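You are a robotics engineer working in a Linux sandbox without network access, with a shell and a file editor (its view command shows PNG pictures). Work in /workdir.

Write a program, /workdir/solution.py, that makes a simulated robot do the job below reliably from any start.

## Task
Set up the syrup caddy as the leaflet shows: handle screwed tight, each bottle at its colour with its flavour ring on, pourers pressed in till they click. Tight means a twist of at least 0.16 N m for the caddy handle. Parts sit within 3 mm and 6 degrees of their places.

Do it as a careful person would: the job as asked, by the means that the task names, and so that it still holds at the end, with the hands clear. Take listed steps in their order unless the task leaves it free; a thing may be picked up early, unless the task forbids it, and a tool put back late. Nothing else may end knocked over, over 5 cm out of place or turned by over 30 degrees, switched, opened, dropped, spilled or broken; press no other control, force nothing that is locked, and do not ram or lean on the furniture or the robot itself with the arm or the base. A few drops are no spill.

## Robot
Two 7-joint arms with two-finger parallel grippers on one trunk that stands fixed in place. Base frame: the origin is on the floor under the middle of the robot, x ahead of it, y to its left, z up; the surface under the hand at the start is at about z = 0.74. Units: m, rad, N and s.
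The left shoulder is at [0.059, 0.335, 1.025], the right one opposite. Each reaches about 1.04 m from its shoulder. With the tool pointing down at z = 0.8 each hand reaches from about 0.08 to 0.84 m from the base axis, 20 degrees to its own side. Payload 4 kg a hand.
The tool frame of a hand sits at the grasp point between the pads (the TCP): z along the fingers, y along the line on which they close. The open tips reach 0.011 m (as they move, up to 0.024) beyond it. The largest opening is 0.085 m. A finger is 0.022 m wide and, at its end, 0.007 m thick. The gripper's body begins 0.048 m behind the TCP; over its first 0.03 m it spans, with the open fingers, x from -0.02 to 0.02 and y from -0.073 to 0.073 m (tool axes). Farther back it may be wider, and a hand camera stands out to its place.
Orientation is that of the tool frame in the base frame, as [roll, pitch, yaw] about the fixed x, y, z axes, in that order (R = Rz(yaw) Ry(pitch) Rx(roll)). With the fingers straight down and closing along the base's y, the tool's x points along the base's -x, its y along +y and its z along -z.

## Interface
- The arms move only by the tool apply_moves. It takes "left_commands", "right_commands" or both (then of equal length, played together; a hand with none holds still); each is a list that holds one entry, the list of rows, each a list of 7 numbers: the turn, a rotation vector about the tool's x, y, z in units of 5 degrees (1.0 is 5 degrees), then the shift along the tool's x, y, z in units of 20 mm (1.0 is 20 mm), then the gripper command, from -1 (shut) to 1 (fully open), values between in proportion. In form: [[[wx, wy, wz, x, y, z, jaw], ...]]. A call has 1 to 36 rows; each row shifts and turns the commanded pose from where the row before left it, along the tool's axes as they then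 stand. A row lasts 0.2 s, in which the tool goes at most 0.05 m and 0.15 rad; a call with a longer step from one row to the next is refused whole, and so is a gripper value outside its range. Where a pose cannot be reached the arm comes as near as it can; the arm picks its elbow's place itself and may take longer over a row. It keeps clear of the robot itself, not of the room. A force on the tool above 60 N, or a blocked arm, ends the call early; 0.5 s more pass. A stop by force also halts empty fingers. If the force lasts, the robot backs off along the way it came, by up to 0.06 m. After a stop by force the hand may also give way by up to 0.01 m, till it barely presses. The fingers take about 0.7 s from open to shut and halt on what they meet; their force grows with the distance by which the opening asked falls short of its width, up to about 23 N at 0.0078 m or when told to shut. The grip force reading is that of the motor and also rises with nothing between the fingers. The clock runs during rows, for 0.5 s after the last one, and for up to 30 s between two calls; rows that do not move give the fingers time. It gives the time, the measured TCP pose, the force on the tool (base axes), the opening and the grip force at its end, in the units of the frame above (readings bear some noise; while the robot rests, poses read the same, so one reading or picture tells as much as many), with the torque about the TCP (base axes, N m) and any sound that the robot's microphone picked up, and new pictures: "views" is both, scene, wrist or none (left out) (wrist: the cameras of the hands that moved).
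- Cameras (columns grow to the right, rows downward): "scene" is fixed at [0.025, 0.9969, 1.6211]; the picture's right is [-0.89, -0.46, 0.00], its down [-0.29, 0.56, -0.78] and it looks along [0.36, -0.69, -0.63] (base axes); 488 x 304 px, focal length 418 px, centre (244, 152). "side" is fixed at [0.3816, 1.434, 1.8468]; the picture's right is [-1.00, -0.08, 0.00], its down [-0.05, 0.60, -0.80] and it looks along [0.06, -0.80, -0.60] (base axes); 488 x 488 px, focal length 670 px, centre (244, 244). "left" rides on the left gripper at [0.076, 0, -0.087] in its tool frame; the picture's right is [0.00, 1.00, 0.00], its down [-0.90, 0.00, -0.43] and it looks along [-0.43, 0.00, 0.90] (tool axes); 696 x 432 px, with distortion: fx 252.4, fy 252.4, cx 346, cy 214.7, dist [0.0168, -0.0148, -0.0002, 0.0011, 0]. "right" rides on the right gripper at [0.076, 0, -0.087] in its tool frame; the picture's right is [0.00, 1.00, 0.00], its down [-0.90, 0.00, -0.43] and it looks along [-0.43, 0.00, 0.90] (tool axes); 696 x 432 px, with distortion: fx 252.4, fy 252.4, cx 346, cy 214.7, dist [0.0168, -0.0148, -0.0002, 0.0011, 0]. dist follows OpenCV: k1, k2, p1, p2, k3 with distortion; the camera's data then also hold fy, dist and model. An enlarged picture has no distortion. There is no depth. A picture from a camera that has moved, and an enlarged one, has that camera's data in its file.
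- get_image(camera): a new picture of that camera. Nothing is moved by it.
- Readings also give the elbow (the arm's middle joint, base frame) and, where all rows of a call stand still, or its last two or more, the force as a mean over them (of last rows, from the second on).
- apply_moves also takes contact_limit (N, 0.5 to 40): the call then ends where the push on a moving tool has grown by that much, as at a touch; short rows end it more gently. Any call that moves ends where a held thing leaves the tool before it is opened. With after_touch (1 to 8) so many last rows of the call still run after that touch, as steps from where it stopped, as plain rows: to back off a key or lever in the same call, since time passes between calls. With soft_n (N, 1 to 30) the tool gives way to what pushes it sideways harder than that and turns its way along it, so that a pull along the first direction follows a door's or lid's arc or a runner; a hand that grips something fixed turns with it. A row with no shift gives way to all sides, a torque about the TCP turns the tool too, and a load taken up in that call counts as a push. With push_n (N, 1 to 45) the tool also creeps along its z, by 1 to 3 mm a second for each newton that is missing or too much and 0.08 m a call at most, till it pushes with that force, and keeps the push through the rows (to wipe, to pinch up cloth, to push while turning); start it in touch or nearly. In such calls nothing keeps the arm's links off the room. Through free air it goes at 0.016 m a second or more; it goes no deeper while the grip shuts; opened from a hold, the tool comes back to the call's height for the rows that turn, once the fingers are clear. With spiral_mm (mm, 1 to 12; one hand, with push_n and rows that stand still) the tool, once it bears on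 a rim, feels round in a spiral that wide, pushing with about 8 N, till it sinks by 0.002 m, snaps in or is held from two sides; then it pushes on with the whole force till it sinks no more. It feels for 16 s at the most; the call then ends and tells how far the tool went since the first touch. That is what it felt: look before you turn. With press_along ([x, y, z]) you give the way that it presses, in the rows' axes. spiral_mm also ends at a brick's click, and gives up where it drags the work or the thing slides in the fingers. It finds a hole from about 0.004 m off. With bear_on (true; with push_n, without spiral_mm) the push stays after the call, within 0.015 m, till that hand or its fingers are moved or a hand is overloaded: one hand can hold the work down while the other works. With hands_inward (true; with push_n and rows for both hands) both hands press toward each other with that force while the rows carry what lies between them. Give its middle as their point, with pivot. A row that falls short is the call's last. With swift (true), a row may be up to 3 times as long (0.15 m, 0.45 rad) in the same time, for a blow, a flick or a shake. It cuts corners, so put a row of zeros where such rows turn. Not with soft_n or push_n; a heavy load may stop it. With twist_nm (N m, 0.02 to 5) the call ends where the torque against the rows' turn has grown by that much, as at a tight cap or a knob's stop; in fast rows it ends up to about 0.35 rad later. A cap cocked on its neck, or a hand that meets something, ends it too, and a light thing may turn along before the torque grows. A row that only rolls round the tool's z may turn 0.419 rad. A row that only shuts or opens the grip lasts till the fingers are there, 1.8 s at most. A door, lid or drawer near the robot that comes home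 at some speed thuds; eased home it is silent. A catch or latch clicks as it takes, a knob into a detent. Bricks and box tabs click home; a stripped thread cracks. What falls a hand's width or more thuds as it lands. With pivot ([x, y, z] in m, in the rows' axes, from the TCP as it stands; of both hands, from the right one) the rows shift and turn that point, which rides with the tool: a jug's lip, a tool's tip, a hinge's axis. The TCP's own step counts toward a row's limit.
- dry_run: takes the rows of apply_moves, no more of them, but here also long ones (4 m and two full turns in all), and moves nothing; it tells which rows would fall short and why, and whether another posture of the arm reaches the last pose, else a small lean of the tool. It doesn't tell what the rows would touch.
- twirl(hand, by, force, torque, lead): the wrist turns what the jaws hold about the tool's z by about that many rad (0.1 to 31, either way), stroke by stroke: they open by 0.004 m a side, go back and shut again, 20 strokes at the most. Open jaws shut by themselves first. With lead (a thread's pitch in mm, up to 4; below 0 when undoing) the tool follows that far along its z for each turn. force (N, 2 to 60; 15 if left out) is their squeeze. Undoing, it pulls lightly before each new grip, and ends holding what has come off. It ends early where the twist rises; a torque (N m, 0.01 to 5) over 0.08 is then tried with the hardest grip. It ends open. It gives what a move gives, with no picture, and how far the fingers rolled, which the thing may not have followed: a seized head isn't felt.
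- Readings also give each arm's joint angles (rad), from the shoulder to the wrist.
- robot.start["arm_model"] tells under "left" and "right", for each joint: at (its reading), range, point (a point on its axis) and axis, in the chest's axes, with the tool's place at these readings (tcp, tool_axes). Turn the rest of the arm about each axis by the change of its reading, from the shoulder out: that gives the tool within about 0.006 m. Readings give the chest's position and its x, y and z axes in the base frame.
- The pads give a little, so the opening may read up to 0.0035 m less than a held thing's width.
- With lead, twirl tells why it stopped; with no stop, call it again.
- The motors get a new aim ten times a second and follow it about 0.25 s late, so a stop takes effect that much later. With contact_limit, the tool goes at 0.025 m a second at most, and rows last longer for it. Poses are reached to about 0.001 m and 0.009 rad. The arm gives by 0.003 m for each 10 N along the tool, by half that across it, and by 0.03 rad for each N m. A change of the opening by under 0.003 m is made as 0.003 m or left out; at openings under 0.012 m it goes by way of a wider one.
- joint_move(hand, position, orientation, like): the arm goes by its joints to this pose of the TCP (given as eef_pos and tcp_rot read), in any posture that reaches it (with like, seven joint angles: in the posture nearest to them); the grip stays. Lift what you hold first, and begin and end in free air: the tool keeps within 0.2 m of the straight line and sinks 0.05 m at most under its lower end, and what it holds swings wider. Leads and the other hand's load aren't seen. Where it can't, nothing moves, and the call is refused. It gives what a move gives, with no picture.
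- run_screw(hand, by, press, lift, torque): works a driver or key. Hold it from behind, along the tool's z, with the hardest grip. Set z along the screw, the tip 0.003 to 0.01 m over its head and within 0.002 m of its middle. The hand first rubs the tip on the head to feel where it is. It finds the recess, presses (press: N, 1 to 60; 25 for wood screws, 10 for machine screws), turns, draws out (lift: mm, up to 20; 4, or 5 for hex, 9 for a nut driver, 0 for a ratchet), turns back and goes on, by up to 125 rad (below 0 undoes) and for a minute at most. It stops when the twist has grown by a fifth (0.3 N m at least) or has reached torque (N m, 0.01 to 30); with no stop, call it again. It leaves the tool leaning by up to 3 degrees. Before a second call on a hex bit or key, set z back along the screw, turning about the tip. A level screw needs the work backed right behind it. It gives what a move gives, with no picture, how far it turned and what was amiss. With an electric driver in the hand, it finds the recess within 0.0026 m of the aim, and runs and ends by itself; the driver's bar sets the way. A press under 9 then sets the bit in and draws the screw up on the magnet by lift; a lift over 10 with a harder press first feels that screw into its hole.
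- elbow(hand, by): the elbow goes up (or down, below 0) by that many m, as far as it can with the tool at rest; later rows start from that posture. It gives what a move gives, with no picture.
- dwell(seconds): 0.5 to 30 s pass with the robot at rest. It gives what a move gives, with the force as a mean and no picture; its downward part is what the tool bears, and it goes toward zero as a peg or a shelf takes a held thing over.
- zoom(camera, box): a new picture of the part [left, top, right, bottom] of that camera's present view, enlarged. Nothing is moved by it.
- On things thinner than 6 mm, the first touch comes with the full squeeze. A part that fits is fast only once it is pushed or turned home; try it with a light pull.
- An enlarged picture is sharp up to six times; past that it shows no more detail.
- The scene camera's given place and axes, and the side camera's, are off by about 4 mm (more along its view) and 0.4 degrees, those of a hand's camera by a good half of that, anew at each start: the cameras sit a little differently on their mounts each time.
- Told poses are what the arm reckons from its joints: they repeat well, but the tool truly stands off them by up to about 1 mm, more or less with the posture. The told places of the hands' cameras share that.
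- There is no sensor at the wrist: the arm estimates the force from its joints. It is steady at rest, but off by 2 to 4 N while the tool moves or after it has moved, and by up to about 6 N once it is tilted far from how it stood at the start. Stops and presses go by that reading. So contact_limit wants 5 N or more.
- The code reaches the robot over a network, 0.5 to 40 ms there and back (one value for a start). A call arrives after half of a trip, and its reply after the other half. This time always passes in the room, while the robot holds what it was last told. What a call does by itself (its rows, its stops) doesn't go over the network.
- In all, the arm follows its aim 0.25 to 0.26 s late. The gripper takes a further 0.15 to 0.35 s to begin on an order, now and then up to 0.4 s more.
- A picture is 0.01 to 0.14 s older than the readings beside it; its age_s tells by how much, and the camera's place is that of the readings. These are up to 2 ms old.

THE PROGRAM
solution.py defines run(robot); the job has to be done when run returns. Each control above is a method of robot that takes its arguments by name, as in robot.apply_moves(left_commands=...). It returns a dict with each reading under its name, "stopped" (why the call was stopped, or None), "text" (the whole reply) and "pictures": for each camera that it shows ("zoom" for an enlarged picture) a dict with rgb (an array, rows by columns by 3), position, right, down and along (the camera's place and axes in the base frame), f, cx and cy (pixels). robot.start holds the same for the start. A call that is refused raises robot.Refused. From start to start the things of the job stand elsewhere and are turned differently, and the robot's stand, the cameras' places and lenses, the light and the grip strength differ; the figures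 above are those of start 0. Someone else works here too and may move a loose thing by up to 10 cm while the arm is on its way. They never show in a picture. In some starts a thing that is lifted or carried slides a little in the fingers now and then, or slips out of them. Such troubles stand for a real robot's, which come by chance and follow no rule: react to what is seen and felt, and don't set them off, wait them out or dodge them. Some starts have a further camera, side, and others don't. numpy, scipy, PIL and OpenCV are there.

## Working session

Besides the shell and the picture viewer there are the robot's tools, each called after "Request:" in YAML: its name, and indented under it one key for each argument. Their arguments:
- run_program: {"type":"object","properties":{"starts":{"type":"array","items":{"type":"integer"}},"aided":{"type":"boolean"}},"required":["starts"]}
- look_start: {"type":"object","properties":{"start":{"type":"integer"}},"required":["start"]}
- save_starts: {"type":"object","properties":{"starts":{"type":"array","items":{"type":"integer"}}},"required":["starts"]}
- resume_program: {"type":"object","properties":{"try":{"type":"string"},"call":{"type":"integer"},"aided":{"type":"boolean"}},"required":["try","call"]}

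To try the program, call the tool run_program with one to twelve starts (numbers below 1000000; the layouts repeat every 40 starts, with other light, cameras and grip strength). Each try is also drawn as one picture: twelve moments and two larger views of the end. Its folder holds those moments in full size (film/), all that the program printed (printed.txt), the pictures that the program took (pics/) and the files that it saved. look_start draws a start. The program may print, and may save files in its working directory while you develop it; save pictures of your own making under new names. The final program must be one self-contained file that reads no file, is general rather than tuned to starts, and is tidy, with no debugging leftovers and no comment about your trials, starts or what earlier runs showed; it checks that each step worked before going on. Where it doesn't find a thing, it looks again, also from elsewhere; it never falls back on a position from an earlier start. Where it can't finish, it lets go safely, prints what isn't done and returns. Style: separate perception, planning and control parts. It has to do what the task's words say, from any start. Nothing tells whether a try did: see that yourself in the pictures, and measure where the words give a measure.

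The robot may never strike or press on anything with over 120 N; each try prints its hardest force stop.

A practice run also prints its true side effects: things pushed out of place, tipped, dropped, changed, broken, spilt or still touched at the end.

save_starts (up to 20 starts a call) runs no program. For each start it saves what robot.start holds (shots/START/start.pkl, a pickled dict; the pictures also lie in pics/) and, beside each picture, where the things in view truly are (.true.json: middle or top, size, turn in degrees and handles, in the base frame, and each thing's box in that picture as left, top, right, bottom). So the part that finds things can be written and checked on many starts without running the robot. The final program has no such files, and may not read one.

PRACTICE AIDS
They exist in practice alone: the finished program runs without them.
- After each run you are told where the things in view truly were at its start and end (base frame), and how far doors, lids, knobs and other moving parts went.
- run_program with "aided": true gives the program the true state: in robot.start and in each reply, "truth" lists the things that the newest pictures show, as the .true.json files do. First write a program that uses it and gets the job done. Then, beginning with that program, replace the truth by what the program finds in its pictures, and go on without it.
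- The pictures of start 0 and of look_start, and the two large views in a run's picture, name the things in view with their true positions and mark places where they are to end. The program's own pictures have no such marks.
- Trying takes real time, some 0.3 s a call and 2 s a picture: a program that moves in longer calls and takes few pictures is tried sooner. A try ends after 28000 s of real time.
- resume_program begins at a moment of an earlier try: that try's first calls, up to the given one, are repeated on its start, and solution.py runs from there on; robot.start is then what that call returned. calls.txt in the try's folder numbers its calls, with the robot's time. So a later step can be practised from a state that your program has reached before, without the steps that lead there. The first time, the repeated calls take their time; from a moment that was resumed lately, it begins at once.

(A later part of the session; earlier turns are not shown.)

```bash
cd /workdir; grep -n "_close_look lemon ring\|_leads lemon ring\|TROUBLE\|MOVED\|DROP" runs/034_start136/log.txt | cut -c1-215 | head -50; echo; grep -n "_close_look lemon ring\|_leads lemon ring\|TROUBLE\|MOVED\|DROP" runs/034_start57/log.txt | cut -c1-215 | head -30
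```

```text
11:  50.1 #22    = _leads lemon ring 0.96 [ 0.617 -0.118  0.758] t0 ; 0.51 [0.548 0.058 0.759] t78 ; 0.38 [0.69  0.432 0.769] t27 (2.4s)
191: 639.1 #231   DROP mint ring
192: 640.0 #232   MOVED mint flavour ring [0.527 0.159 0.968] -> [0.444 0.166 0.75 ] tilt 176
194: 641.5 #233   !! TROUBLE in _advance the mint ring slipped out of the fingers
209: 680.2 #246    !! TROUBLE in pick the mint ring is no longer where it was
233: 732.9 #268    !! TROUBLE in travel joint_move was refused: it found no way there; nothing moved
264: 812.6 #312   = _close_look lemon ring ring/lem m0.97 [ 0.6171 -0.1193  0.7586] t0 h0 ERR[-0.9 -0.3  0.6] t0 y-20 
273: 834.7 #328   DROP lemon ring
274: 835.8 #329   MOVED lemon flavour ring [0.532 0.016 0.967] -> [0.472 0.016 0.748] tilt 178
276: 837.3 #330   !! TROUBLE in _advance the lemon ring slipped out of the fingers
284: 857.5 #338   = _close_look lemon ring ring/lem m0.50 [0.5496 0.0576 0.7777] t85 h-0 ERR[78.6 41.6 30.7] t180 y3 (1.1s)
291: 870.0 #342    !! TROUBLE in pick the lemon ring is no longer where it was
300: 882.7 #350   = _close_look lemon ring ring/lem m0.42 [0.5489 0.0617 0.7762] t86 h-0 ERR[77.9 45.7 29.2] t180 y3 
309: 906.9 #360    !! TROUBLE in pick the fingers missed the lemon ring
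318: 927.4 #368   = _close_look lemon ring ring/lem m0.54 [0.5464 0.0563 0.782 ] t88 h-0 ERR[75.4 40.3 35. ] t180 y3 
327: 943.7 #377    !! TROUBLE in pick the fingers missed the lemon ring
338: 967.1 #388   = _close_look lemon ring ring/lem m0.52 [0.5472 0.064  0.7793] t89 h-0 ERR[76.2 48.  32.3] t180 y3 
347: 984.0 #397    !! TROUBLE in pick the fingers missed the lemon ring
356:1010.6 #406   = _close_look lemon ring ring/lem m0.51 [0.5466 0.0625 0.7786] t89 h-0 ERR[75.6 46.5 31.6] t180 y3 
365:1025.8 #415    !! TROUBLE in pick the fingers missed the lemon ring
430:1175.0 #492   !! TROUBLE in slide the hand was held up on its way
483:1313.0 #555   DROP pourer 3
485:1316.1 #557   !! TROUBLE in _advance the pourer 3 slipped out of the fingers
543:1530.2 #635   DROP pourer 4
545:1532.6 #637   !! TROUBLE in _advance the pourer 4 slipped out of the fingers
609:1693.5 #711   = _close_look lemon ring ring/lem m0.32 [0.5505 0.0542 0.7767] t88 h-1 ERR[79.5 38.2 29.7] t180 y3 
613:1704.4 #715   = _leads lemon ring 0.97 [0.47  0.017 0.748] t175 
614:1712.6 #719   = _close_look lemon ring ring/lem m0.96 [0.4713 0.016  0.7469] t180 h98 ERR[ 0.3  0.  -0.1] t180 y3 
626:1724.8 #728    !! TROUBLE in travel joint_move was refused: it found no way there; nothing moved
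628:1724.8 #728    !! TROUBLE in travel joint_move was refused: it found no way there; nothing moved
630:1728.4 #730    !! TROUBLE in travel joint_move was refused: it found no way there; nothing moved
634:1736.1 #736    !! TROUBLE in put the lemon ring slipped out of the fingers
640:1748.7 #742   = _close_look lemon ring ring/lem m0.96 [0.4442 0.1043 0.747 ] t180 h-122 ERR[ 0.2  0.3 -0. ] t180 y-79 
652:1767.8 #753    !! TROUBLE in travel joint_move was refused: it found no way there; nothing moved
654:1770.4 #754    !! TROUBLE in travel joint_move was refused: it found no way there; nothing moved
663:1807.4 #771   = _close_look lemon ring ring/lem m0.94 [0.4529 0.2205 0.7607] t90 h-90 ERR[-0.1  0.5 -0.3] t90 y270 
674:1843.1 #783    !! TROUBLE in travel joint_move was refused: it found no way there; nothing moved
718:1971.4 #842   DROP pourer 1
720:1973.8 #844   !! TROUBLE in _advance the pourer 1 slipped out of the fingers
759:2104.3 #891    !! TROUBLE in travel joint_move was refused: it found no way there; nothing moved
761:2107.3 #892    !! TROUBLE in travel joint_move was refused: it found no way there; nothing moved
763:2110.4 #894    !! TROUBLE in travel joint_move was refused: it found no way there; nothing moved

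11:  32.8 #22    = _leads lemon ring 0.97 [ 0.527 -0.178  0.759] t4 ; 0.52 [ 0.501 -0.042  0.76 ] t102 ; 0.44 [0.611 0.366 0.771] t29 (2.6s)
191: 651.1 #229   = _close_look lemon ring ring/lem m0.96 [ 0.5278 -0.1784  0.7584] t0 h-1 ERR[ 1.8 -0.4  0.4] t0 y4 
200: 668.1 #242   DROP lemon ring
201: 669.2 #243   MOVED lemon flavour ring [ 0.495 -0.121  0.967] -> [ 0.361 -0.132  0.762] tilt 111
203: 670.6 #244   MOVED lemon flavour ring [ 0.361 -0.132  0.762] -> [ 0.088 -0.104  0.76 ] tilt 90
204: 670.6 #244   !! TROUBLE in _advance the lemon ring slipped out of the fingers
207: 671.7 #245   MOVED lemon flavour ring [ 0.088 -0.104  0.76 ] -> [ 0.038 -0.102  0.761] tilt 90
213: 693.9 #252   = _close_look lemon ring ring/lem m0.49 [ 0.5017 -0.0526  0.7789] t89 h180 ERR[466.7  49.4  18.9] t90 y268 (1.4s)
221: 719.9 #264    !! TROUBLE in pick the fingers missed the lemon ring
231: 749.5 #275   = _close_look lemon ring ring/lem m0.50 [ 0.498  -0.0436  0.7797] t91 h-0 ERR[463.   58.4  19.7] t90 y268 
238: 766.5 #280    !! TROUBLE in pick the lemon ring is no longer where it was
246: 782.2 #289   = _close_look lemon ring ring/lem m0.50 [ 0.5019 -0.0338  0.7798] t90 h-0 ERR[466.9  68.2  19.8] t90 y268 
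256: 808.3 #303    !! TROUBLE in pick the fingers missed the lemon ring
267: 835.7 #314   = _close_look lemon ring ring/lem m0.47 [ 0.4984 -0.0464  0.7789] t92 h-0 ERR[463.4  55.6  18.9] t90 y268 
274: 844.4 #318    !! TROUBLE in pick the lemon ring is no longer where it was
282: 868.7 #325   = _close_look lemon ring ring/lem m0.43 [ 0.4958 -0.0474  0.7796] t95 h180 ERR[460.8  54.6  19.6] t90 y268 
288: 881.1 #330    !! TROUBLE in pick the lemon ring is no longer where it was
375:1086.0 #439   DROP pourer 2
377:1088.6 #441   !! TROUBLE in _advance the pourer 2 slipped out of the fingers
420:1213.9 #500   DROP pourer 3
422:1216.5 #502   !! TROUBLE in _advance the pourer 3 slipped out of the fingers
486:1338.2 #566   = _close_look lemon ring ring/lem m0.38 [ 0.4997 -0.0442  0.7813] t95 h178 ERR[464.7  57.8  21.3] t90 y268 
490:1349.5 #570   = _leads lemon ring 0.39 [ 0.501 -0.04   0.781] t87 
494:1364.9 #577   = _close_look lemon ring ring/lem m0.38 [ 0.5012 -0.0475  0.7801] t87 h176 ERR[466.2  54.5  20.1] t90 y268 
498:1404.4 #603   = _leads lemon ring 0.52 [ 0.499 -0.036  0.781] t93 ; 0.37 [0.43  0.588 0.755] t164 ; 0.30 [0.363 0.593 0.755] t150 ; 0.27 [0.321 0.609 0.748] t2 (2.1s)
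501:1421.2 #609   = _close_look lemon ring ring/lem m0.47 [ 0.5015 -0.0367  0.7785] t88 h-0 ERR[466.5  65.3  18.5] t90 y268 
508:1436.8 #614    !! TROUBLE in pick the lemon ring is no longer where it was
516:1454.6 #621   = _close_look lemon ring ring/lem m0.25 [ 0.4963 -0.0314  0.7773] t87 h1 ERR[461.3  70.6  17.3] t90 y268 
520:1464.7 #625   = _leads lemon ring 0.41 [ 0.501 -0.044  0.78 ] t87 ; 0.31 [ 0.588 -0.012  0.76 ] t90 
523:1485.2 #631   = _close_look lemon ring ring/lem m0.46 [ 0.4993 -0.0361  0.7814] t85 h180 ERR[464.3  65.9  21.4] t90 y268 
```

```bash
cd /workdir; echo doubtful; grep -h "= _close_look" runs/0{27,29,30,33}_*/log.txt | awk '{for(i=1;i<=NF;i++) if ($i ~ /^m[01]\.[0-9]+$/) {m=substr($i,2)+0; n++; if (m>0.42 && m<=0.62) {d++; print}}} END {print n, d}' | cut -c1-170 | tail -40; echo; grep -n -B42 -m1 "would not go in" runs/034_start151/log.txt | grep -v "route" | cut -c1-230
```

```text
doubtful
 983.1 #361   = _close_look pourer 2 pourer/bla m0.49 [ 0.6406 -0.0407  0.895 ] t6 h21 ERR[ 2.6 -0.7  0. ] t0 y-2 (2.6s)
1220.5 #461   = _close_look pourer 1 pourer/bla m0.51 [ 0.6949 -0.4105  0.7517] t110 h-80 ERR[1.9 0.5 0.7] t110 y248 
1342.4 #510   = _close_look pourer 1 pourer/bla m0.44 [ 0.6399 -0.0955  0.8959] t0 h144 ERR[ 1.9 -0.5  0.9] t0 y145 (2.0s)
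1650.0 #622   = _close_look pourer 4 pourer/bla m0.56 [0.6378 0.0969 0.8953] t0 h-1 ERR[ 0.8 -0.1  0.3] t0 y-2 (1.6s)
1266.8 #537   = _close_look pourer 3 pourer/bla m0.53 [ 0.7349 -0.1844  0.7506] t107 h6 ERR[ 0.9 -0.4 -0.4] t107 y61 
1100.4 #476   = _close_look pourer 3 pourer/bla m0.43 [ 0.6408 -0.0531  0.7504] t115 h85 ERR[-0.2 -0.1  0.4] t114 y80 (1.2s)
1177.9 #468   = _close_look pourer 1 pourer/bla m0.49 [ 0.6951 -0.4102  0.7518] t110 h-80 ERR[2.1 0.8 0.8] t110 y248 (1.0s)
  98.6 #30    = _close_look pourer 3 pourer/bla m0.44 [ 0.6407 -0.0539  0.7492] t113 h87 ERR[-0.3 -0.9 -0.8] t114 y80 
1158.1 #492   = _close_look pourer 2 pourer/bla m0.55 [ 0.7519 -0.198   0.7537] t99 h17 ERR[-3.1 -0.  -1.3] t90 y195 (1.0s)
 524.0 #164   = _close_look grape bottle bottle/gra m0.50 [0.6842 0.215  0.7621] t91 h94 ERR[-3.8 33.   0.1] t90 y95 (1.3s)
1207 10

322- 880.2 #384   > put 
323- 880.2 #384    = placing right h0.022 at [0.537 0.129 0.895] lean 45 cam+0.7 out [0.    0.012 0.056] 
325- 888.8 #387    = fit_held pourer/bla m0.84 [0.5355 0.1534 0.9506] t0 h-99 ERR[-0.5 -1.6  0.6] t1 y260 d[-0.7 -1.6  1.1] 1.2deg 
326- 888.8 #388    = followed caddy/lab m0.83 [0.5292 0.0988 0.7635] t0 h-1 ERR[-0.8 -1.2  1.5] t0 y0 d[-0.7 -2.5  0.1] 
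327- 888.8 #388    = _sight_past_load caddy shown 29 
328- 888.8 #389    = followed ring/min m0.82 [0.5365 0.1394 0.8514] t0 h-0 ERR[-0.5 -0.6  1.4] t0 y102 d[-0.5 -1.8 -0. ] 
329- 888.8 #389    = _sight_past_load mint ring shown 61 
330- 891.3 #390    . apply r {'contact_limit': 9} [0.5378 0.1288 0.927 ] F [1.1, -0.1, 1.1] Tz 0.4 w 0.0293 28.3 
331- 891.3 #391    = fit_held pourer/bla m0.88 [0.5363 0.1413 0.9273] t0 h-99 ERR[-0.7 -0.7  0.3] t0 y260 d[-0.3 -0.   0.1] 0.3deg 
332- 891.3 #392    = followed caddy/lab m0.82 [0.5291 0.0993 0.7634] t0 h-0 ERR[-0.9 -0.7  1.4] t0 y0 d[-0.8 -1.9  0. ] 
333- 893.0 #393    . apply r {'contact_limit': 7} [0.5385 0.127  0.9195] F [-0.2, -0.3, 0.2] Tz 0.09 w 0.0297 28.1 
334- 893.7 #394    . apply r {'contact_limit': 7} [0.5384 0.1271 0.9194] F [0.0, -0.4, 0.2] Tz 0.1 w 0.0297 27.5 
335- 894.4 #395    . apply r {'contact_limit': 7} [0.5376 0.1261 0.9185] F [1.4, -1.2, 0.1] Tz 0.16 w 0.0297 27.6 
336- 895.1 #396    . apply r {'contact_limit': 7} [0.5383 0.127  0.9196] F [0.7, -0.4, -0.7] Tz 0.14 w 0.0297 27.8 
337- 897.3 #397    . apply r {'contact_limit': 7} [0.5372 0.1277 0.9084] F [0.5, -1.3, 0.8] Tz 0.32 w 0.0297 28.2 stopped in row 9 (right hand): touch
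338- 898.8 #398    . apply r {'contact_limit': 7} [0.5372 0.1276 0.9084] F [0.5, -1.2, 0.7] Tz 0.27 w 0.0297 27.7 stopped in row 5 (right hand): touch
339- 898.8 #398    = _lower 12.4 mm 
340- 905.1 #399    . apply r {'push_n': 9, 'spiral_mm': 4} [0.5373 0.1273 0.9063] F [-2.0, -0.9, 0.2] Tz 0.13 w 0.0297 27.8 the right tool went since the first touch: [-0.0002, -0.0003, -0.0021] | stopped in row 5 (right hand): it
341- 906.5 #400    . apply r {'contact_limit': 7} [0.5373 0.1274 0.9063] F [-2.0, -2.3, 0.6] Tz 0.12 w 0.0297 27.2 stopped in row 4 (right hand): touch
342- 906.5 #400    = _lower 10.3 mm 
343- 907.7 #402    = fit_held pourer/bla m0.86 [0.5374 0.1403 0.9264] t1 h-99 ERR[-0.6 -0.7  0.4] t1 y259 d[-0.1 -0.1 -0.1] 0.2deg 
344- 907.7 #403    = followed caddy/lab m0.82 [0.5291 0.0992 0.7634] t0 h-0 ERR[-0.9 -0.8  1.4] t0 y0 d[ 0.  -0.1 -0. ] 
345- 909.4 #404    . apply r {'contact_limit': 7} [0.5382 0.1264 0.9194] F [0.5, -0.7, 0.4] Tz 0.07 w 0.0297 27.9 
346- 911.9 #405    . apply r {'contact_limit': 7} [0.5369 0.1267 0.9067] F [-0.9, -0.8, 1.5] Tz 0.01 w 0.0297 27.5 stopped in row 10 (right hand): touch
347- 913.1 #406    . apply r {'contact_limit': 7} [0.5369 0.1267 0.9067] F [-0.4, -0.7, 1.2] Tz 0.11 w 0.0297 27.6 stopped in row 4 (right hand): touch
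348- 913.1 #406    = _lower 10.8 mm 
349- 930.3 #407    . apply r {'push_n': 9, 'spiral_mm': 4} [0.5353 0.1256 0.9057] F [6.9, -1.1, 5.2] Tz 0.37 w 0.0297 28.0 the right tool went since the first touch: [-0.0018, -0.0014, -0.001]
350- 931.6 #408    . apply r {'contact_limit': 7} [0.5355 0.1256 0.9056] F [1.3, -1.7, 1.0] Tz 0.33 w 0.0297 27.9 stopped in row 4 (right hand): touch
351- 931.6 #408    = _lower 9.7 mm 
352- 937.7 #409    . apply r {'contact_limit': 26} [0.5358 0.1257 0.9052] F [-1.0, -1.9, 0.3] Tz 0.1 w 0.0297 28.3 stopped in row 28 (right hand): touch
353- 938.8 #411    = fit_held pourer/bla m0.88 [0.5336 0.1381 0.9274] t1 h-96 ERR[-1.4 -0.9  0.4] t1 y263 d[ 0.  -0.2  0. ] 0.1deg 
354- 938.8 #412    = followed caddy/lab m0.83 [0.5295 0.0993 0.7633] t0 h-0 ERR[-0.5 -0.7  1.3] t0 y0 d[ 0.3  0.2 -0. ] 
355- 940.5 #413    . apply r {'contact_limit': 7} [0.5386 0.1265 0.9181] F [1.0, -1.3, 0.1] Tz 0.22 w 0.0297 28.0 
356- 941.2 #414    . apply r {'contact_limit': 7} [0.5393 0.1274 0.9192] F [0.1, -1.0, 0.2] Tz 0.13 w 0.0297 27.7 
357- 943.0 #415    . apply r {'contact_limit': 7} [0.5376 0.1287 0.9107] F [-1.9, -1.1, 0.5] Tz 0.09 w 0.0297 27.8 stopped in row 6 (right hand): touch
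358- 944.4 #416    . apply r {'contact_limit': 7} [0.5377 0.1284 0.9108] F [-2.1, -0.8, 0.0] Tz -0.03 w 0.0297 27.5 stopped in row 5 (right hand): touch
359- 944.4 #416    = _lower 14.9 mm 
360- 956.2 #417    . apply r {'push_n': 9, 'spiral_mm': 4} [0.5358 0.1275 0.9056] F [-0.1, -1.3, 0.1] Tz 0.1 w 0.0297 27.3 the right tool went since the first touch: [-0.0021, -0.0011, -0.0052] | stopped in row 5 (right hand): it 
361- 957.5 #418    . apply r {'contact_limit': 7} [0.5358 0.1275 0.9056] F [0.5, -1.6, 0.4] Tz 0.07 w 0.0297 27.6 stopped in row 4 (right hand): touch
362- 957.5 #418    = _lower 9.7 mm 
363- 963.5 #419    . apply r {'contact_limit': 26} [0.5361 0.1276 0.9052] F [-0.3, -1.7, 0.6] Tz 0.22 w 0.0297 27.8 stopped in row 27 (right hand): touch
364: 965.3 #421    !! TROUBLE in put the pourer 1 would not go in
```

```bash
cd /workdir; awk '/=== pourer cherry/{p=1} p' runs/034_start158/log.txt | grep -v "route" | cut -c1-200 | tail -42
```

```text
1893.5 #736    = _lower 20.8 mm 
1899.3 #737    . apply r {'push_n': 9, 'spiral_mm': 4} [ 0.6388 -0.0482  0.8993] F [-2.3, 0.8, -0.4] Tz -0.17 w 0.0291 35.0 the right tool went since the first touch: [-0.0004, 0.0022, -0.0147] | stop
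1900.8 #738    . apply r {'contact_limit': 7} [ 0.639  -0.0483  0.8991] F [-1.5, 1.8, -1.7] Tz -0.07 w 0.0291 34.7 stopped in row 5 (right hand): touch
1900.8 #738    = _lower 5.8 mm 
1908.5 #739    . apply r {'contact_limit': 26} [ 0.6398 -0.0455  0.8944] F [-2.4, 3.9, 21.8] Tz 0.21 w 0.0291 35.0 
1911.3 #742    = fit_held pourer/bla m0.90 [ 0.6357 -0.0342  0.926 ] t4 h-1 ERR[-2.3 -0.2 -1. ] t5 y0 d[0.6 0.  0.1] 2.6deg 
1911.3 #743    = followed caddy/lab m0.79 [0.6265 0.0008 0.7628] t0 h-0 ERR[-3.5 -0.2  0.8] t0 y0 d[ 0.3 -0.3 -0. ] 
1913.2 #744    . apply r {'contact_limit': 7} [ 0.6389 -0.0502  0.9174] F [0.8, 2.3, -3.3] Tz 0.49 w 0.0291 34.5 
1913.9 #745    . apply r {'contact_limit': 7} [ 0.6382 -0.0511  0.916 ] F [-0.3, 2.2, -4.0] Tz 0.4 w 0.0291 35.1 
1915.6 #746    . apply r {'contact_limit': 7} [ 0.6384 -0.0502  0.912 ] F [-1.0, 3.5, -1.9] Tz 0.38 w 0.0291 35.0 stopped in row 6 (right hand): touch
1917.0 #747    . apply r {'contact_limit': 7} [ 0.6385 -0.0501  0.9116] F [-2.5, 4.3, -1.0] Tz 0.21 w 0.0291 35.3 stopped in row 5 (right hand): touch
1917.0 #747    = _lower 18.1 mm 
1924.0 #748    . apply r {'push_n': 9, 'spiral_mm': 4} [ 0.6387 -0.0506  0.8979] F [0.1, 3.7, -3.3] Tz 0.21 w 0.0291 34.9 the right tool went since the first touch: [0.0001, 0.0, -0.0135] | stopped in
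1925.6 #749    . apply r {'contact_limit': 7} [ 0.6389 -0.0498  0.8972] F [0.3, 4.2, -2.9] Tz 0.19 w 0.0291 34.9 stopped in row 5 (right hand): touch
1925.6 #749    = _lower 3.7 mm 
1933.3 #750    . apply r {'contact_limit': 26} [ 0.6398 -0.049   0.8929] F [-3.2, 2.6, 21.4] Tz 0.11 w 0.0291 34.6 heard: snap
1938.3 #753   = _shows_seated False 
1938.3 #753  > _advance =================== pourer lemon
1948.6 #759   = _close_look pourer 4 pourer/bla m0.95 [ 0.6355 -0.041   0.8965] t0 h-1 ERR[-1.5 -1.   1.5] t0 y0 
1948.6 #759  > _review 
1948.6 #759   > look_round [0.6335 0.0008 0.7708]
1953.7 #763    = followed caddy/lab m0.86 [ 0.6288 -0.0008  0.7626] t0 h-0 ERR[-1.2 -0.8  0.6] t0 y0 d[ 2.3 -1.7 -0.2] 
1953.7 #763    = followed board/woo m0.89 [0.6824 0.2666 0.7391] t0 h3 d[-0.2 -1.4  0.1] 
1953.7 #763    = followed board/woo m0.89 [ 0.6562 -0.264   0.7387] t0 h-4 d[ 0.1  0.2 -0.1] 
1953.7 #763   = followed bottle/che m0.73 [ 0.6357 -0.0957  0.8195] t0 h-0 ERR[-0.3 -0.7  1.5] t0 y18 d[0.2 1.1 0.7] 
1953.7 #763   = followed pourer/bla m0.89 [ 0.6363 -0.0414  0.8941] t0 h-0 ERR[-0.7 -1.4 -0.9] t0 y0 d[ 0.3 -0.8 -1.5] 
1953.7 #763   = followed ring/lem m0.82 [ 0.6354 -0.0413  0.8504] t1 h-0 ERR[-1.6 -1.3  0.4] t0 y136 d[-0.6 -0.6 -0.2] 
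1953.7 #763   = followed ring/che m0.84 [ 0.6356 -0.0959  0.8503] t3 h0 ERR[-0.4 -0.9  0.3] t0 y63 d[-0.2  0.8 -0.4] 
1953.7 #763   = followed pourer/bla m0.86 [ 0.6357 -0.0955  0.8949] t1 h4 ERR[-0.3 -0.5 -0.1] t0 y4 d[-0.1  1.  -0.8] 
1953.7 #763   = followed handle/bro m0.73 [ 0.6357 -0.0008  0.841 ] t0 h-2 ERR[-1.3 -0.8  1. ] t0 y-40 d[-0.8 -0.1  0.5] 
1953.7 #763   = followed bottle/min m0.77 [0.6357 0.0395 0.8182] t0 h-0 ERR[-0.3 -1.5  0.2] t0 y269 d[-0.4  0.3 -0.2] 
1953.7 #763   = followed pourer/bla m0.89 [0.6372 0.096  0.8937] t0 h-1 ERR[ 0.2 -1.  -1.3] t0 y1 d[ 0.7  0.7 -1.6] 
1953.7 #763   = followed bottle/gra m0.72 [0.637  0.0958 0.8181] t0 h-0 ERR[ 0.  -1.2  0.1] t0 y187 d[ 0.8  0.6 -0.3] 
1953.7 #763   = followed pourer/bla m0.89 [0.6358 0.0396 0.8938] t0 h0 ERR[-0.2 -1.4 -1.2] t0 y0 d[-0.5  0.1 -1.6] 
1953.7 #763   = followed ring/min m0.75 [0.6349 0.0395 0.8498] t3 h-1 ERR[-1.1 -1.5 -0.2] t0 y147 d[-1.3  0.2 -0.7] 
1953.7 #763   = followed ring/gra m0.81 [0.6369 0.0962 0.8493] t2 h-0 ERR[-0.1 -0.8 -0.7] t0 y-79 d[ 0.4  0.9 -1.1] 
1953.7 #763   = followed bottle/lem m0.78 [ 0.6359 -0.0416  0.8194] t1 h0 ERR[-1.1 -1.6  1.4] t0 y-44 d[ 0.1 -0.9  0.8] 
1953.7 #763  = _review done 13 (2.1s)
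1953.7 #763  > make_safe 
1953.7 #763   > set_down 
1953.7 #763   > set_down 
1959.7 #764  END MB 290 cpu 207 wall 3234
```

```bash
cd /workdir; grep -n "=== pourer\|_close_look pourer\|_finish_pourer\|snap\|twisting\|TROUBLE\|placing" runs/034_start158/log.txt | cut -c1-190 | sed -n '/=== pourer/,$p' | tail -62
```

```text
335: 980.0 #400   = _close_look pourer 4 pourer/bla m0.38 [ 0.7046 -0.037   0.776 ] t9 h40 ERR[9.6 1.  8. ] t50 y6 (3.0s)
343:1013.9 #411   = _close_look pourer 4 pourer/bla m0.25 [0.6302 0.0885 0.7964] t2 h0 ERR[ -5.8  47.5 -98.6] t0 y0 (1.6s)
350:1076.4 #443   = _close_look pourer 4 pourer/bla m0.22 [0.6191 0.6418 0.7508] t112 h55 ERR[ -16.9  600.8 -144.2] t0 y0 (1.2s)
353:1104.5 #449   = _close_look pourer 4 pourer/bla m0.24 [0.6322 0.0883 0.7951] t1 h-0 ERR[ -3.8  47.3 -99.9] t0 y0 (1.8s)
361:1192.0 #480   = _close_look pourer 4 pourer/bla m0.48 [ 0.7004 -0.0379  0.7761] t12 h-169 ERR[5.4 0.1 8.1] t50 y6 (2.0s)
366:1192.0 #480   !! TROUBLE in _advance no grasp was found for the pourer 4 where it lay
371:1210.2 #481  > _advance =================== pourer lemon
372:1216.0 #485   = _close_look pourer 4 pourer/bla m0.93 [ 0.6937 -0.0386  0.7681] t50 h-175 ERR[-1.3 -0.6  0.1] t50 y6 (1.2s)
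377:1216.0 #485   !! TROUBLE in _advance no grasp was found for the pourer 4 where it lay
382:1235.2 #486  > _advance =================== pourer lemon
383:1248.4 #490   = _close_look pourer 4 pourer/bla m0.63 [ 0.694  -0.0386  0.7678] t50 h-175 ERR[-1.  -0.6 -0.2] t50 y6 (1.1s)
388:1248.4 #490   !! TROUBLE in _advance no grasp was found for the pourer 4 where it lay
393:1266.7 #491  > _advance =================== pourer lemon
394:1288.3 #496   = _close_look pourer 4 pourer/bla m0.91 [ 0.6966 -0.0373  0.7678] t50 h-175 ERR[ 1.6  0.7 -0.2] t50 y6 (1.2s)
405:1326.0 #507   !! TROUBLE in _advance no grasp was found for the pourer 4 where it lay
410:1330.4 #510  > _advance =================== pourer lemon
415:1386.1 #525   = _close_look pourer 4 pourer/bla m0.83 [ 0.6958 -0.0127  0.7602] t72 h164 ERR[0.8 0.3 0.2] t72 y-5 (2.8s)
420:1386.1 #525   !! TROUBLE in _advance no grasp was found for the pourer 4 where it lay
425:1405.1 #526  > _advance =================== pourer grape
426:1421.1 #530   = _close_look pourer 3 pourer/bla m0.95 [ 0.8085 -0.2761  0.7766] t0 h126 ERR[-0.5 -0.1  0.6] t0 y125 
434:1443.3 #543    = placing right h0.022 at [0.636 0.094 0.904] lean 10 cam+0.2 out [0.    0.    0.039] 
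445:1462.8 #554    . apply r {'contact_limit': 26} [0.6345 0.0954 0.9027] F [-4.4, -1.6, 22.9] Tz 0.36 w 0.0296 34.4 heard: snap
446:1466.8 #557  > _advance =================== pourer grape
447:1480.3 #562   = _close_look pourer 3 pourer/bla m0.93 [0.635  0.0961 0.8954] t0 h-170 ERR[-2.  -0.9  0.4] t0 y189 
448:1480.3 #562   > _finish_pourer pourer 3 169.9
449:1480.3 #562    = twisting left h0.022 at [0.637 0.1   0.902] lean 10 cam+0.2 out [-0.031  0.     0.056] by 130 
454:1506.1 #578  > _advance =================== pourer grape
455:1525.2 #583   = _close_look pourer 3 pourer/bla m0.95 [0.6374 0.0971 0.8962] t0 h-42 ERR[0.4 0.1 1.2] t0 y-41 
456:1525.2 #583   > _finish_pourer pourer 3 41.5
457:1525.2 #583    = twisting left h0.022 at [0.633 0.098 0.903] lean 0 cam+0.0 out [0.   0.   0.07] by 41 
464:1552.4 #596  > _advance =================== pourer grape
465:1568.8 #601   = _close_look pourer 3 pourer/bla m0.95 [0.638  0.0969 0.8959] t0 h-0 ERR[ 1.  -0.1  0.9] t0 y1 
466:1568.8 #601  > _advance =================== pourer cherry
467:1606.3 #606   = _close_look pourer 2 pourer/bla m0.95 [ 0.8184 -0.3333  0.7766] t0 h-82 ERR[-0.6 -0.3  0.6] t0 y-81 
473:1621.7 #614   = placing right h0.022 at [ 0.635 -0.097  0.905] lean 10 cam+0.2 out [0.    0.    0.039] 
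476:1631.5 #619   !! TROUBLE in _advance the pourer 2 slipped out of the fingers
480:1634.0 #621  > _advance =================== pourer cherry
481:1642.4 #625   = _close_look pourer 2 pourer/bla m0.84 [ 0.7211 -0.1034  0.7549] t90 h172 ERR[ 0.1 -1.4 -0.1] t90 y-8 (1.7s)
489:1661.6 #634    = placing right h0.022 at [ 0.631 -0.11   0.882] lean 90 cam-1.0 out [0.    0.    0.039] 
507:1685.6 #648    . apply r {'contact_limit': 26} [ 0.6367 -0.1101  0.8834] F [-1.3, 1.2, -2.7] Tz 0.32 w 0.0291 35.0 heard: snap | stopped in row 30 (right hand): touch
508:1687.8 #650  > _advance =================== pourer cherry
510:1706.8 #656   = _close_look pourer 2 pourer/bla m0.93 [ 0.6345 -0.0947  0.8976] t0 h-78 ERR[-1.5  0.3  2.6] t0 y-77 
511:1706.8 #656   > _finish_pourer pourer 2 77.9
512:1706.8 #656    = twisting right h0.022 at [ 0.635 -0.094  0.903] lean 0 cam-0.0 out [0.   0.   0.07] by 78 
519:1726.3 #670  > _advance =================== pourer cherry
520:1733.7 #675   = _close_look pourer 2 pourer/bla m0.94 [ 0.6352 -0.0958  0.896 ] t0 h-0 ERR[-1.8 -0.8  1. ] t0 y0 
539:1738.8 #679  > _advance =================== pourer lemon
542:1777.2 #689   = _close_look pourer 4 pourer/bla m0.82 [ 0.6966 -0.0126  0.76  ] t72 h163 ERR[ 1.6 -0.6 -0. ] t72 y-5 (1.5s)
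554:1811.5 #703    = placing NONE 
555:1811.5 #703    !! TROUBLE in put no way was found to put the pourer 4 in its place
560:1814.3 #704    = placing NONE 
561:1814.3 #704    = placing NONE 
562:1814.3 #704    = placing NONE 
563:1814.3 #704    = placing NONE 
564:1814.3 #704    = placing NONE 
565:1814.3 #704    = placing NONE 
569:1846.9 #711  > _advance =================== pourer lemon
570:1857.2 #715   = _close_look pourer 4 pourer/bla m0.86 [ 0.4275 -0.23    0.7553] t90 h-106 ERR[-0.5 -1.   0.3] t90 y74 
579:1875.1 #725    = placing right h0.022 at [ 0.638 -0.052  0.894] lean 45 cam+0.7 out [0.    0.    0.071] 
605:1933.3 #750    . apply r {'contact_limit': 26} [ 0.6398 -0.049   0.8929] F [-3.2, 2.6, 21.4] Tz 0.11 w 0.0291 34.6 heard: snap
607:1938.3 #753  > _advance =================== pourer lemon
609:1948.6 #759   = _close_look pourer 4 pourer/bla m0.95 [ 0.6355 -0.041   0.8965] t0 h-1 ERR[-1.5 -1.   1.5] t0 y0 
```

```bash
cd /workdir; grep -n "=== pourer\|_close_look pourer\|_finish_pourer\|snap\|twisting\|TROUBLE" runs/034_start54/log.txt | cut -c1-190 | tail -52; grep -A22 "> _review" runs/034_start54/log.txt | grep "followed pourer" | cut -c1-160
```

```text
564:1691.6 #730   = _close_look pourer 2 pourer/bla m0.88 [0.6372 0.0957 0.7491] t113 h25 ERR[-0.8 -0.3 -0.9] t113 y40 (1.5s)
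568:1707.0 #733    !! TROUBLE in pick the pourer 2 is no longer where it was
573:1709.5 #734  > _advance =================== pourer grape
574:1714.9 #738   = _close_look pourer 2 pourer/bla m0.74 [0.6391 0.0962 0.7565] t85 h-50 ERR[0.1 0.2 0.5] t85 y154 (1.2s)
609:1780.7 #773    . apply l {'contact_limit': 26} [0.5465 0.1091 0.8764] F [3.0, -4.4, 3.7] Tz -0.64 w 0.0296 27.4 heard: snap | stopped in row 34 (left hand): touch
611:1783.1 #775  > _advance =================== pourer grape
613:1793.8 #781   = _close_look pourer 2 pourer/bla m0.94 [0.5368 0.0962 0.8954] t0 h126 ERR[-0.2  0.2  0.4] t0 y127 (1.1s)
614:1793.8 #781   > _finish_pourer pourer 2 -125.8
615:1793.8 #781    = twisting left h0.022 at [0.535 0.099 0.901] lean 10 cam-0.2 out [0.   0.   0.07] by -126 
621:1828.5 #796  > _advance =================== pourer grape
623:1846.2 #802   = _close_look pourer 2 pourer/bla m0.94 [0.5365 0.0959 0.8958] t0 h2 ERR[-0.5  0.9  0.8] t0 y2 
624:1846.2 #802  > _advance =================== pourer cherry
625:1881.5 #807   = _close_look pourer 4 pourer/bla m0.91 [ 0.6603 -0.3968  0.7858] t0 h-118 ERR[-0.7  1.2 -1.2] t0 y244 (1.1s)
634:1909.2 #821   !! TROUBLE in _advance the pourer 4 slipped out of the fingers
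638:1911.7 #823  > _advance =================== pourer cherry
639:1917.9 #827   = _close_look pourer 4 pourer/bla m0.93 [ 0.6091 -0.0615  0.7754] t0 h-18 ERR[-0.9  1.5 -0.6] t0 y-18 
657:1952.3 #846    . apply r {'contact_limit': 26} [ 0.5454 -0.0899  0.9018] F [-0.3, -1.4, 3.5] Tz -0.21 w 0.0296 27.2 heard: snap | stopped in row 25 (right hand): touch
659:1954.7 #848  > _advance =================== pourer cherry
661:1976.8 #854   = _close_look pourer 4 pourer/bla m0.91 [ 0.5377 -0.0946  0.8914] t0 h-1 ERR[ 0.7  0.4 -3.6] t0 y-1 
679:1982.8 #858  > _advance =================== pourer lemon
682:1994.8 #863   = _close_look pourer 1 pourer/bla m0.14 [0.5518 0.0198 0.7786] t72 h46 ERR[-100.2  -46.2   23.6] t90 y219 (1.8s)
694:2102.5 #898   = _close_look pourer 1 pourer/bla m0.83 [0.6518 0.0668 0.7506] t90 h39 ERR[-0.2  0.8 -4.4] t90 y219 (1.0s)
739:2205.6 #939    !! TROUBLE in put the pourer 1 would not go in
749:2213.8 #942     !! TROUBLE in travel joint_move was refused: it found no way there; nothing moved
751:2213.8 #942     !! TROUBLE in travel joint_move was refused: it found no way there; nothing moved
758:2230.9 #953  > _advance =================== pourer lemon
759:2238.8 #957   = _close_look pourer 1 pourer/bla m0.87 [ 0.3678 -0.0252  0.7518] t90 h180 ERR[ 0.8  0.8 -3.2] t90 y0 
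770:2256.8 #966    !! TROUBLE in travel joint_move was refused: it found no way there; nothing moved
772:2256.8 #966    !! TROUBLE in travel joint_move was refused: it found no way there; nothing moved
809:2354.4 #1004    !! TROUBLE in put the pourer 1 would not go in
819:2359.0 #1006     !! TROUBLE in travel joint_move was refused: it found no way there; nothing moved
821:2362.9 #1007     !! TROUBLE in travel joint_move was refused: it found no way there; nothing moved
831:2376.2 #1020  > _advance =================== pourer lemon
832:2391.2 #1024   = _close_look pourer 1 pourer/bla m0.86 [ 0.3655 -0.0292  0.7512] t90 h-180 ERR[ 2.5 -0.2 -3.8] t90 y0 
880:2480.9 #1069    !! TROUBLE in put the pourer 1 would not go in
896:2500.4 #1081  > _advance =================== pourer lemon
897:2510.0 #1085   = _close_look pourer 1 pourer/bla m0.83 [ 0.3676 -0.0278  0.7515] t89 h-179 ERR[ 0.6  0.2 -3.5] t90 y1 
929:2587.8 #1116    . apply r {'contact_limit': 26} [ 0.5401 -0.0493  0.8954] F [2.8, -3.1, 3.4] Tz 0.27 w 0.0293 27.2 heard: snap | stopped in row 33 (right hand): touch
930:2590.2 #1118  > _advance =================== pourer lemon
931:2600.3 #1123   = _close_look pourer 1 pourer/bla m0.91 [ 0.5382 -0.0388  0.892 ] t0 h-166 ERR[ 1.2  2.2 -3. ] t0 y195 (1.0s)
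932:2600.3 #1123   > _finish_pourer pourer 1 165.9
933:2600.3 #1123    = twisting right h0.022 at [ 0.537 -0.04   0.902] lean 10 cam+0.2 out [-0.012 -0.012  0.066] by 70 
938:2618.6 #1137  > _advance =================== pourer lemon
939:2628.4 #1142   = _close_look pourer 1 pourer/bla m0.93 [ 0.5378 -0.0376  0.8937] t0 h-97 ERR[ 0.8  2.4 -1.3] t0 y264 (1.2s)
940:2628.4 #1142   > _finish_pourer pourer 1 96.7
941:2628.4 #1142    = twisting left h0.022 at [ 0.537 -0.04   0.902] lean 10 cam-0.2 out [-0.012 -0.012  0.066] by 70 
946:2650.2 #1156  > _advance =================== pourer lemon
947:2659.1 #1161   = _close_look pourer 1 pourer/bla m0.95 [ 0.5364 -0.0398  0.8946] t0 h-25 ERR[-0.6  0.2 -0.4] t0 y-26 
948:2659.1 #1161   > _finish_pourer pourer 1 24.9
949:2659.1 #1161    = twisting right h0.022 at [ 0.539 -0.037  0.903] lean 0 cam-0.0 out [0.   0.   0.07] by 25 
955:2677.2 #1172  > _advance =================== pourer lemon
956:2687.3 #1177   = _close_look pourer 1 pourer/bla m0.95 [ 0.5375 -0.0397  0.8921] t0 h-0 ERR[-0.5  1.3 -2.9] t0 y-1 
1982.8 #858   = followed pourer/bla m0.84 [0.5365 0.0421 0.8919] t0 h-2 ERR[ 0.5  2.1 -3.1] t0 y0 d[ 0.   0.1 -2.5] 
1982.8 #858   = followed pourer/bla m0.88 [0.537  0.0968 0.8931] t1 h-4 ERR[-0.   1.8 -1.9] t0 y2 d[ 0.4 -0.9 -1.4] 
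1982.8 #858   = followed pourer/bla m0.88 [ 0.5372 -0.094   0.8914] t0 h-1 ERR[ 0.2  1.  -3.6] t0 y-1 d[ 0.8  0.  -3.1] 
2693.7 #1181   = followed pourer/bla m0.85 [0.5366 0.0423 0.892 ] t1 h-3 ERR[-0.4  2.3 -3. ] t0 y0 d[-0.1  0.2 -3.4] 
2693.7 #1181   = followed pourer/bla m0.82 [ 0.5379 -0.0389  0.8914] t1 h-2 ERR[-0.1  2.1 -3.6] t0 y-1 d[ 1.2 -0.9 -4. ] 
2693.7 #1181   = followed pourer/bla m0.88 [0.537 0.097 0.893] t1 h-5 ERR[-0.  2. -2.] t0 y2 d[ 0.3 -0.8 -2.4] 
2693.7 #1181   = followed pourer/bla m0.88 [ 0.5377 -0.0936  0.8914] t0 h3 ERR[-0.3  1.4 -3.6] t0 y3 d[ 1.   0.3 -3.8] 
```

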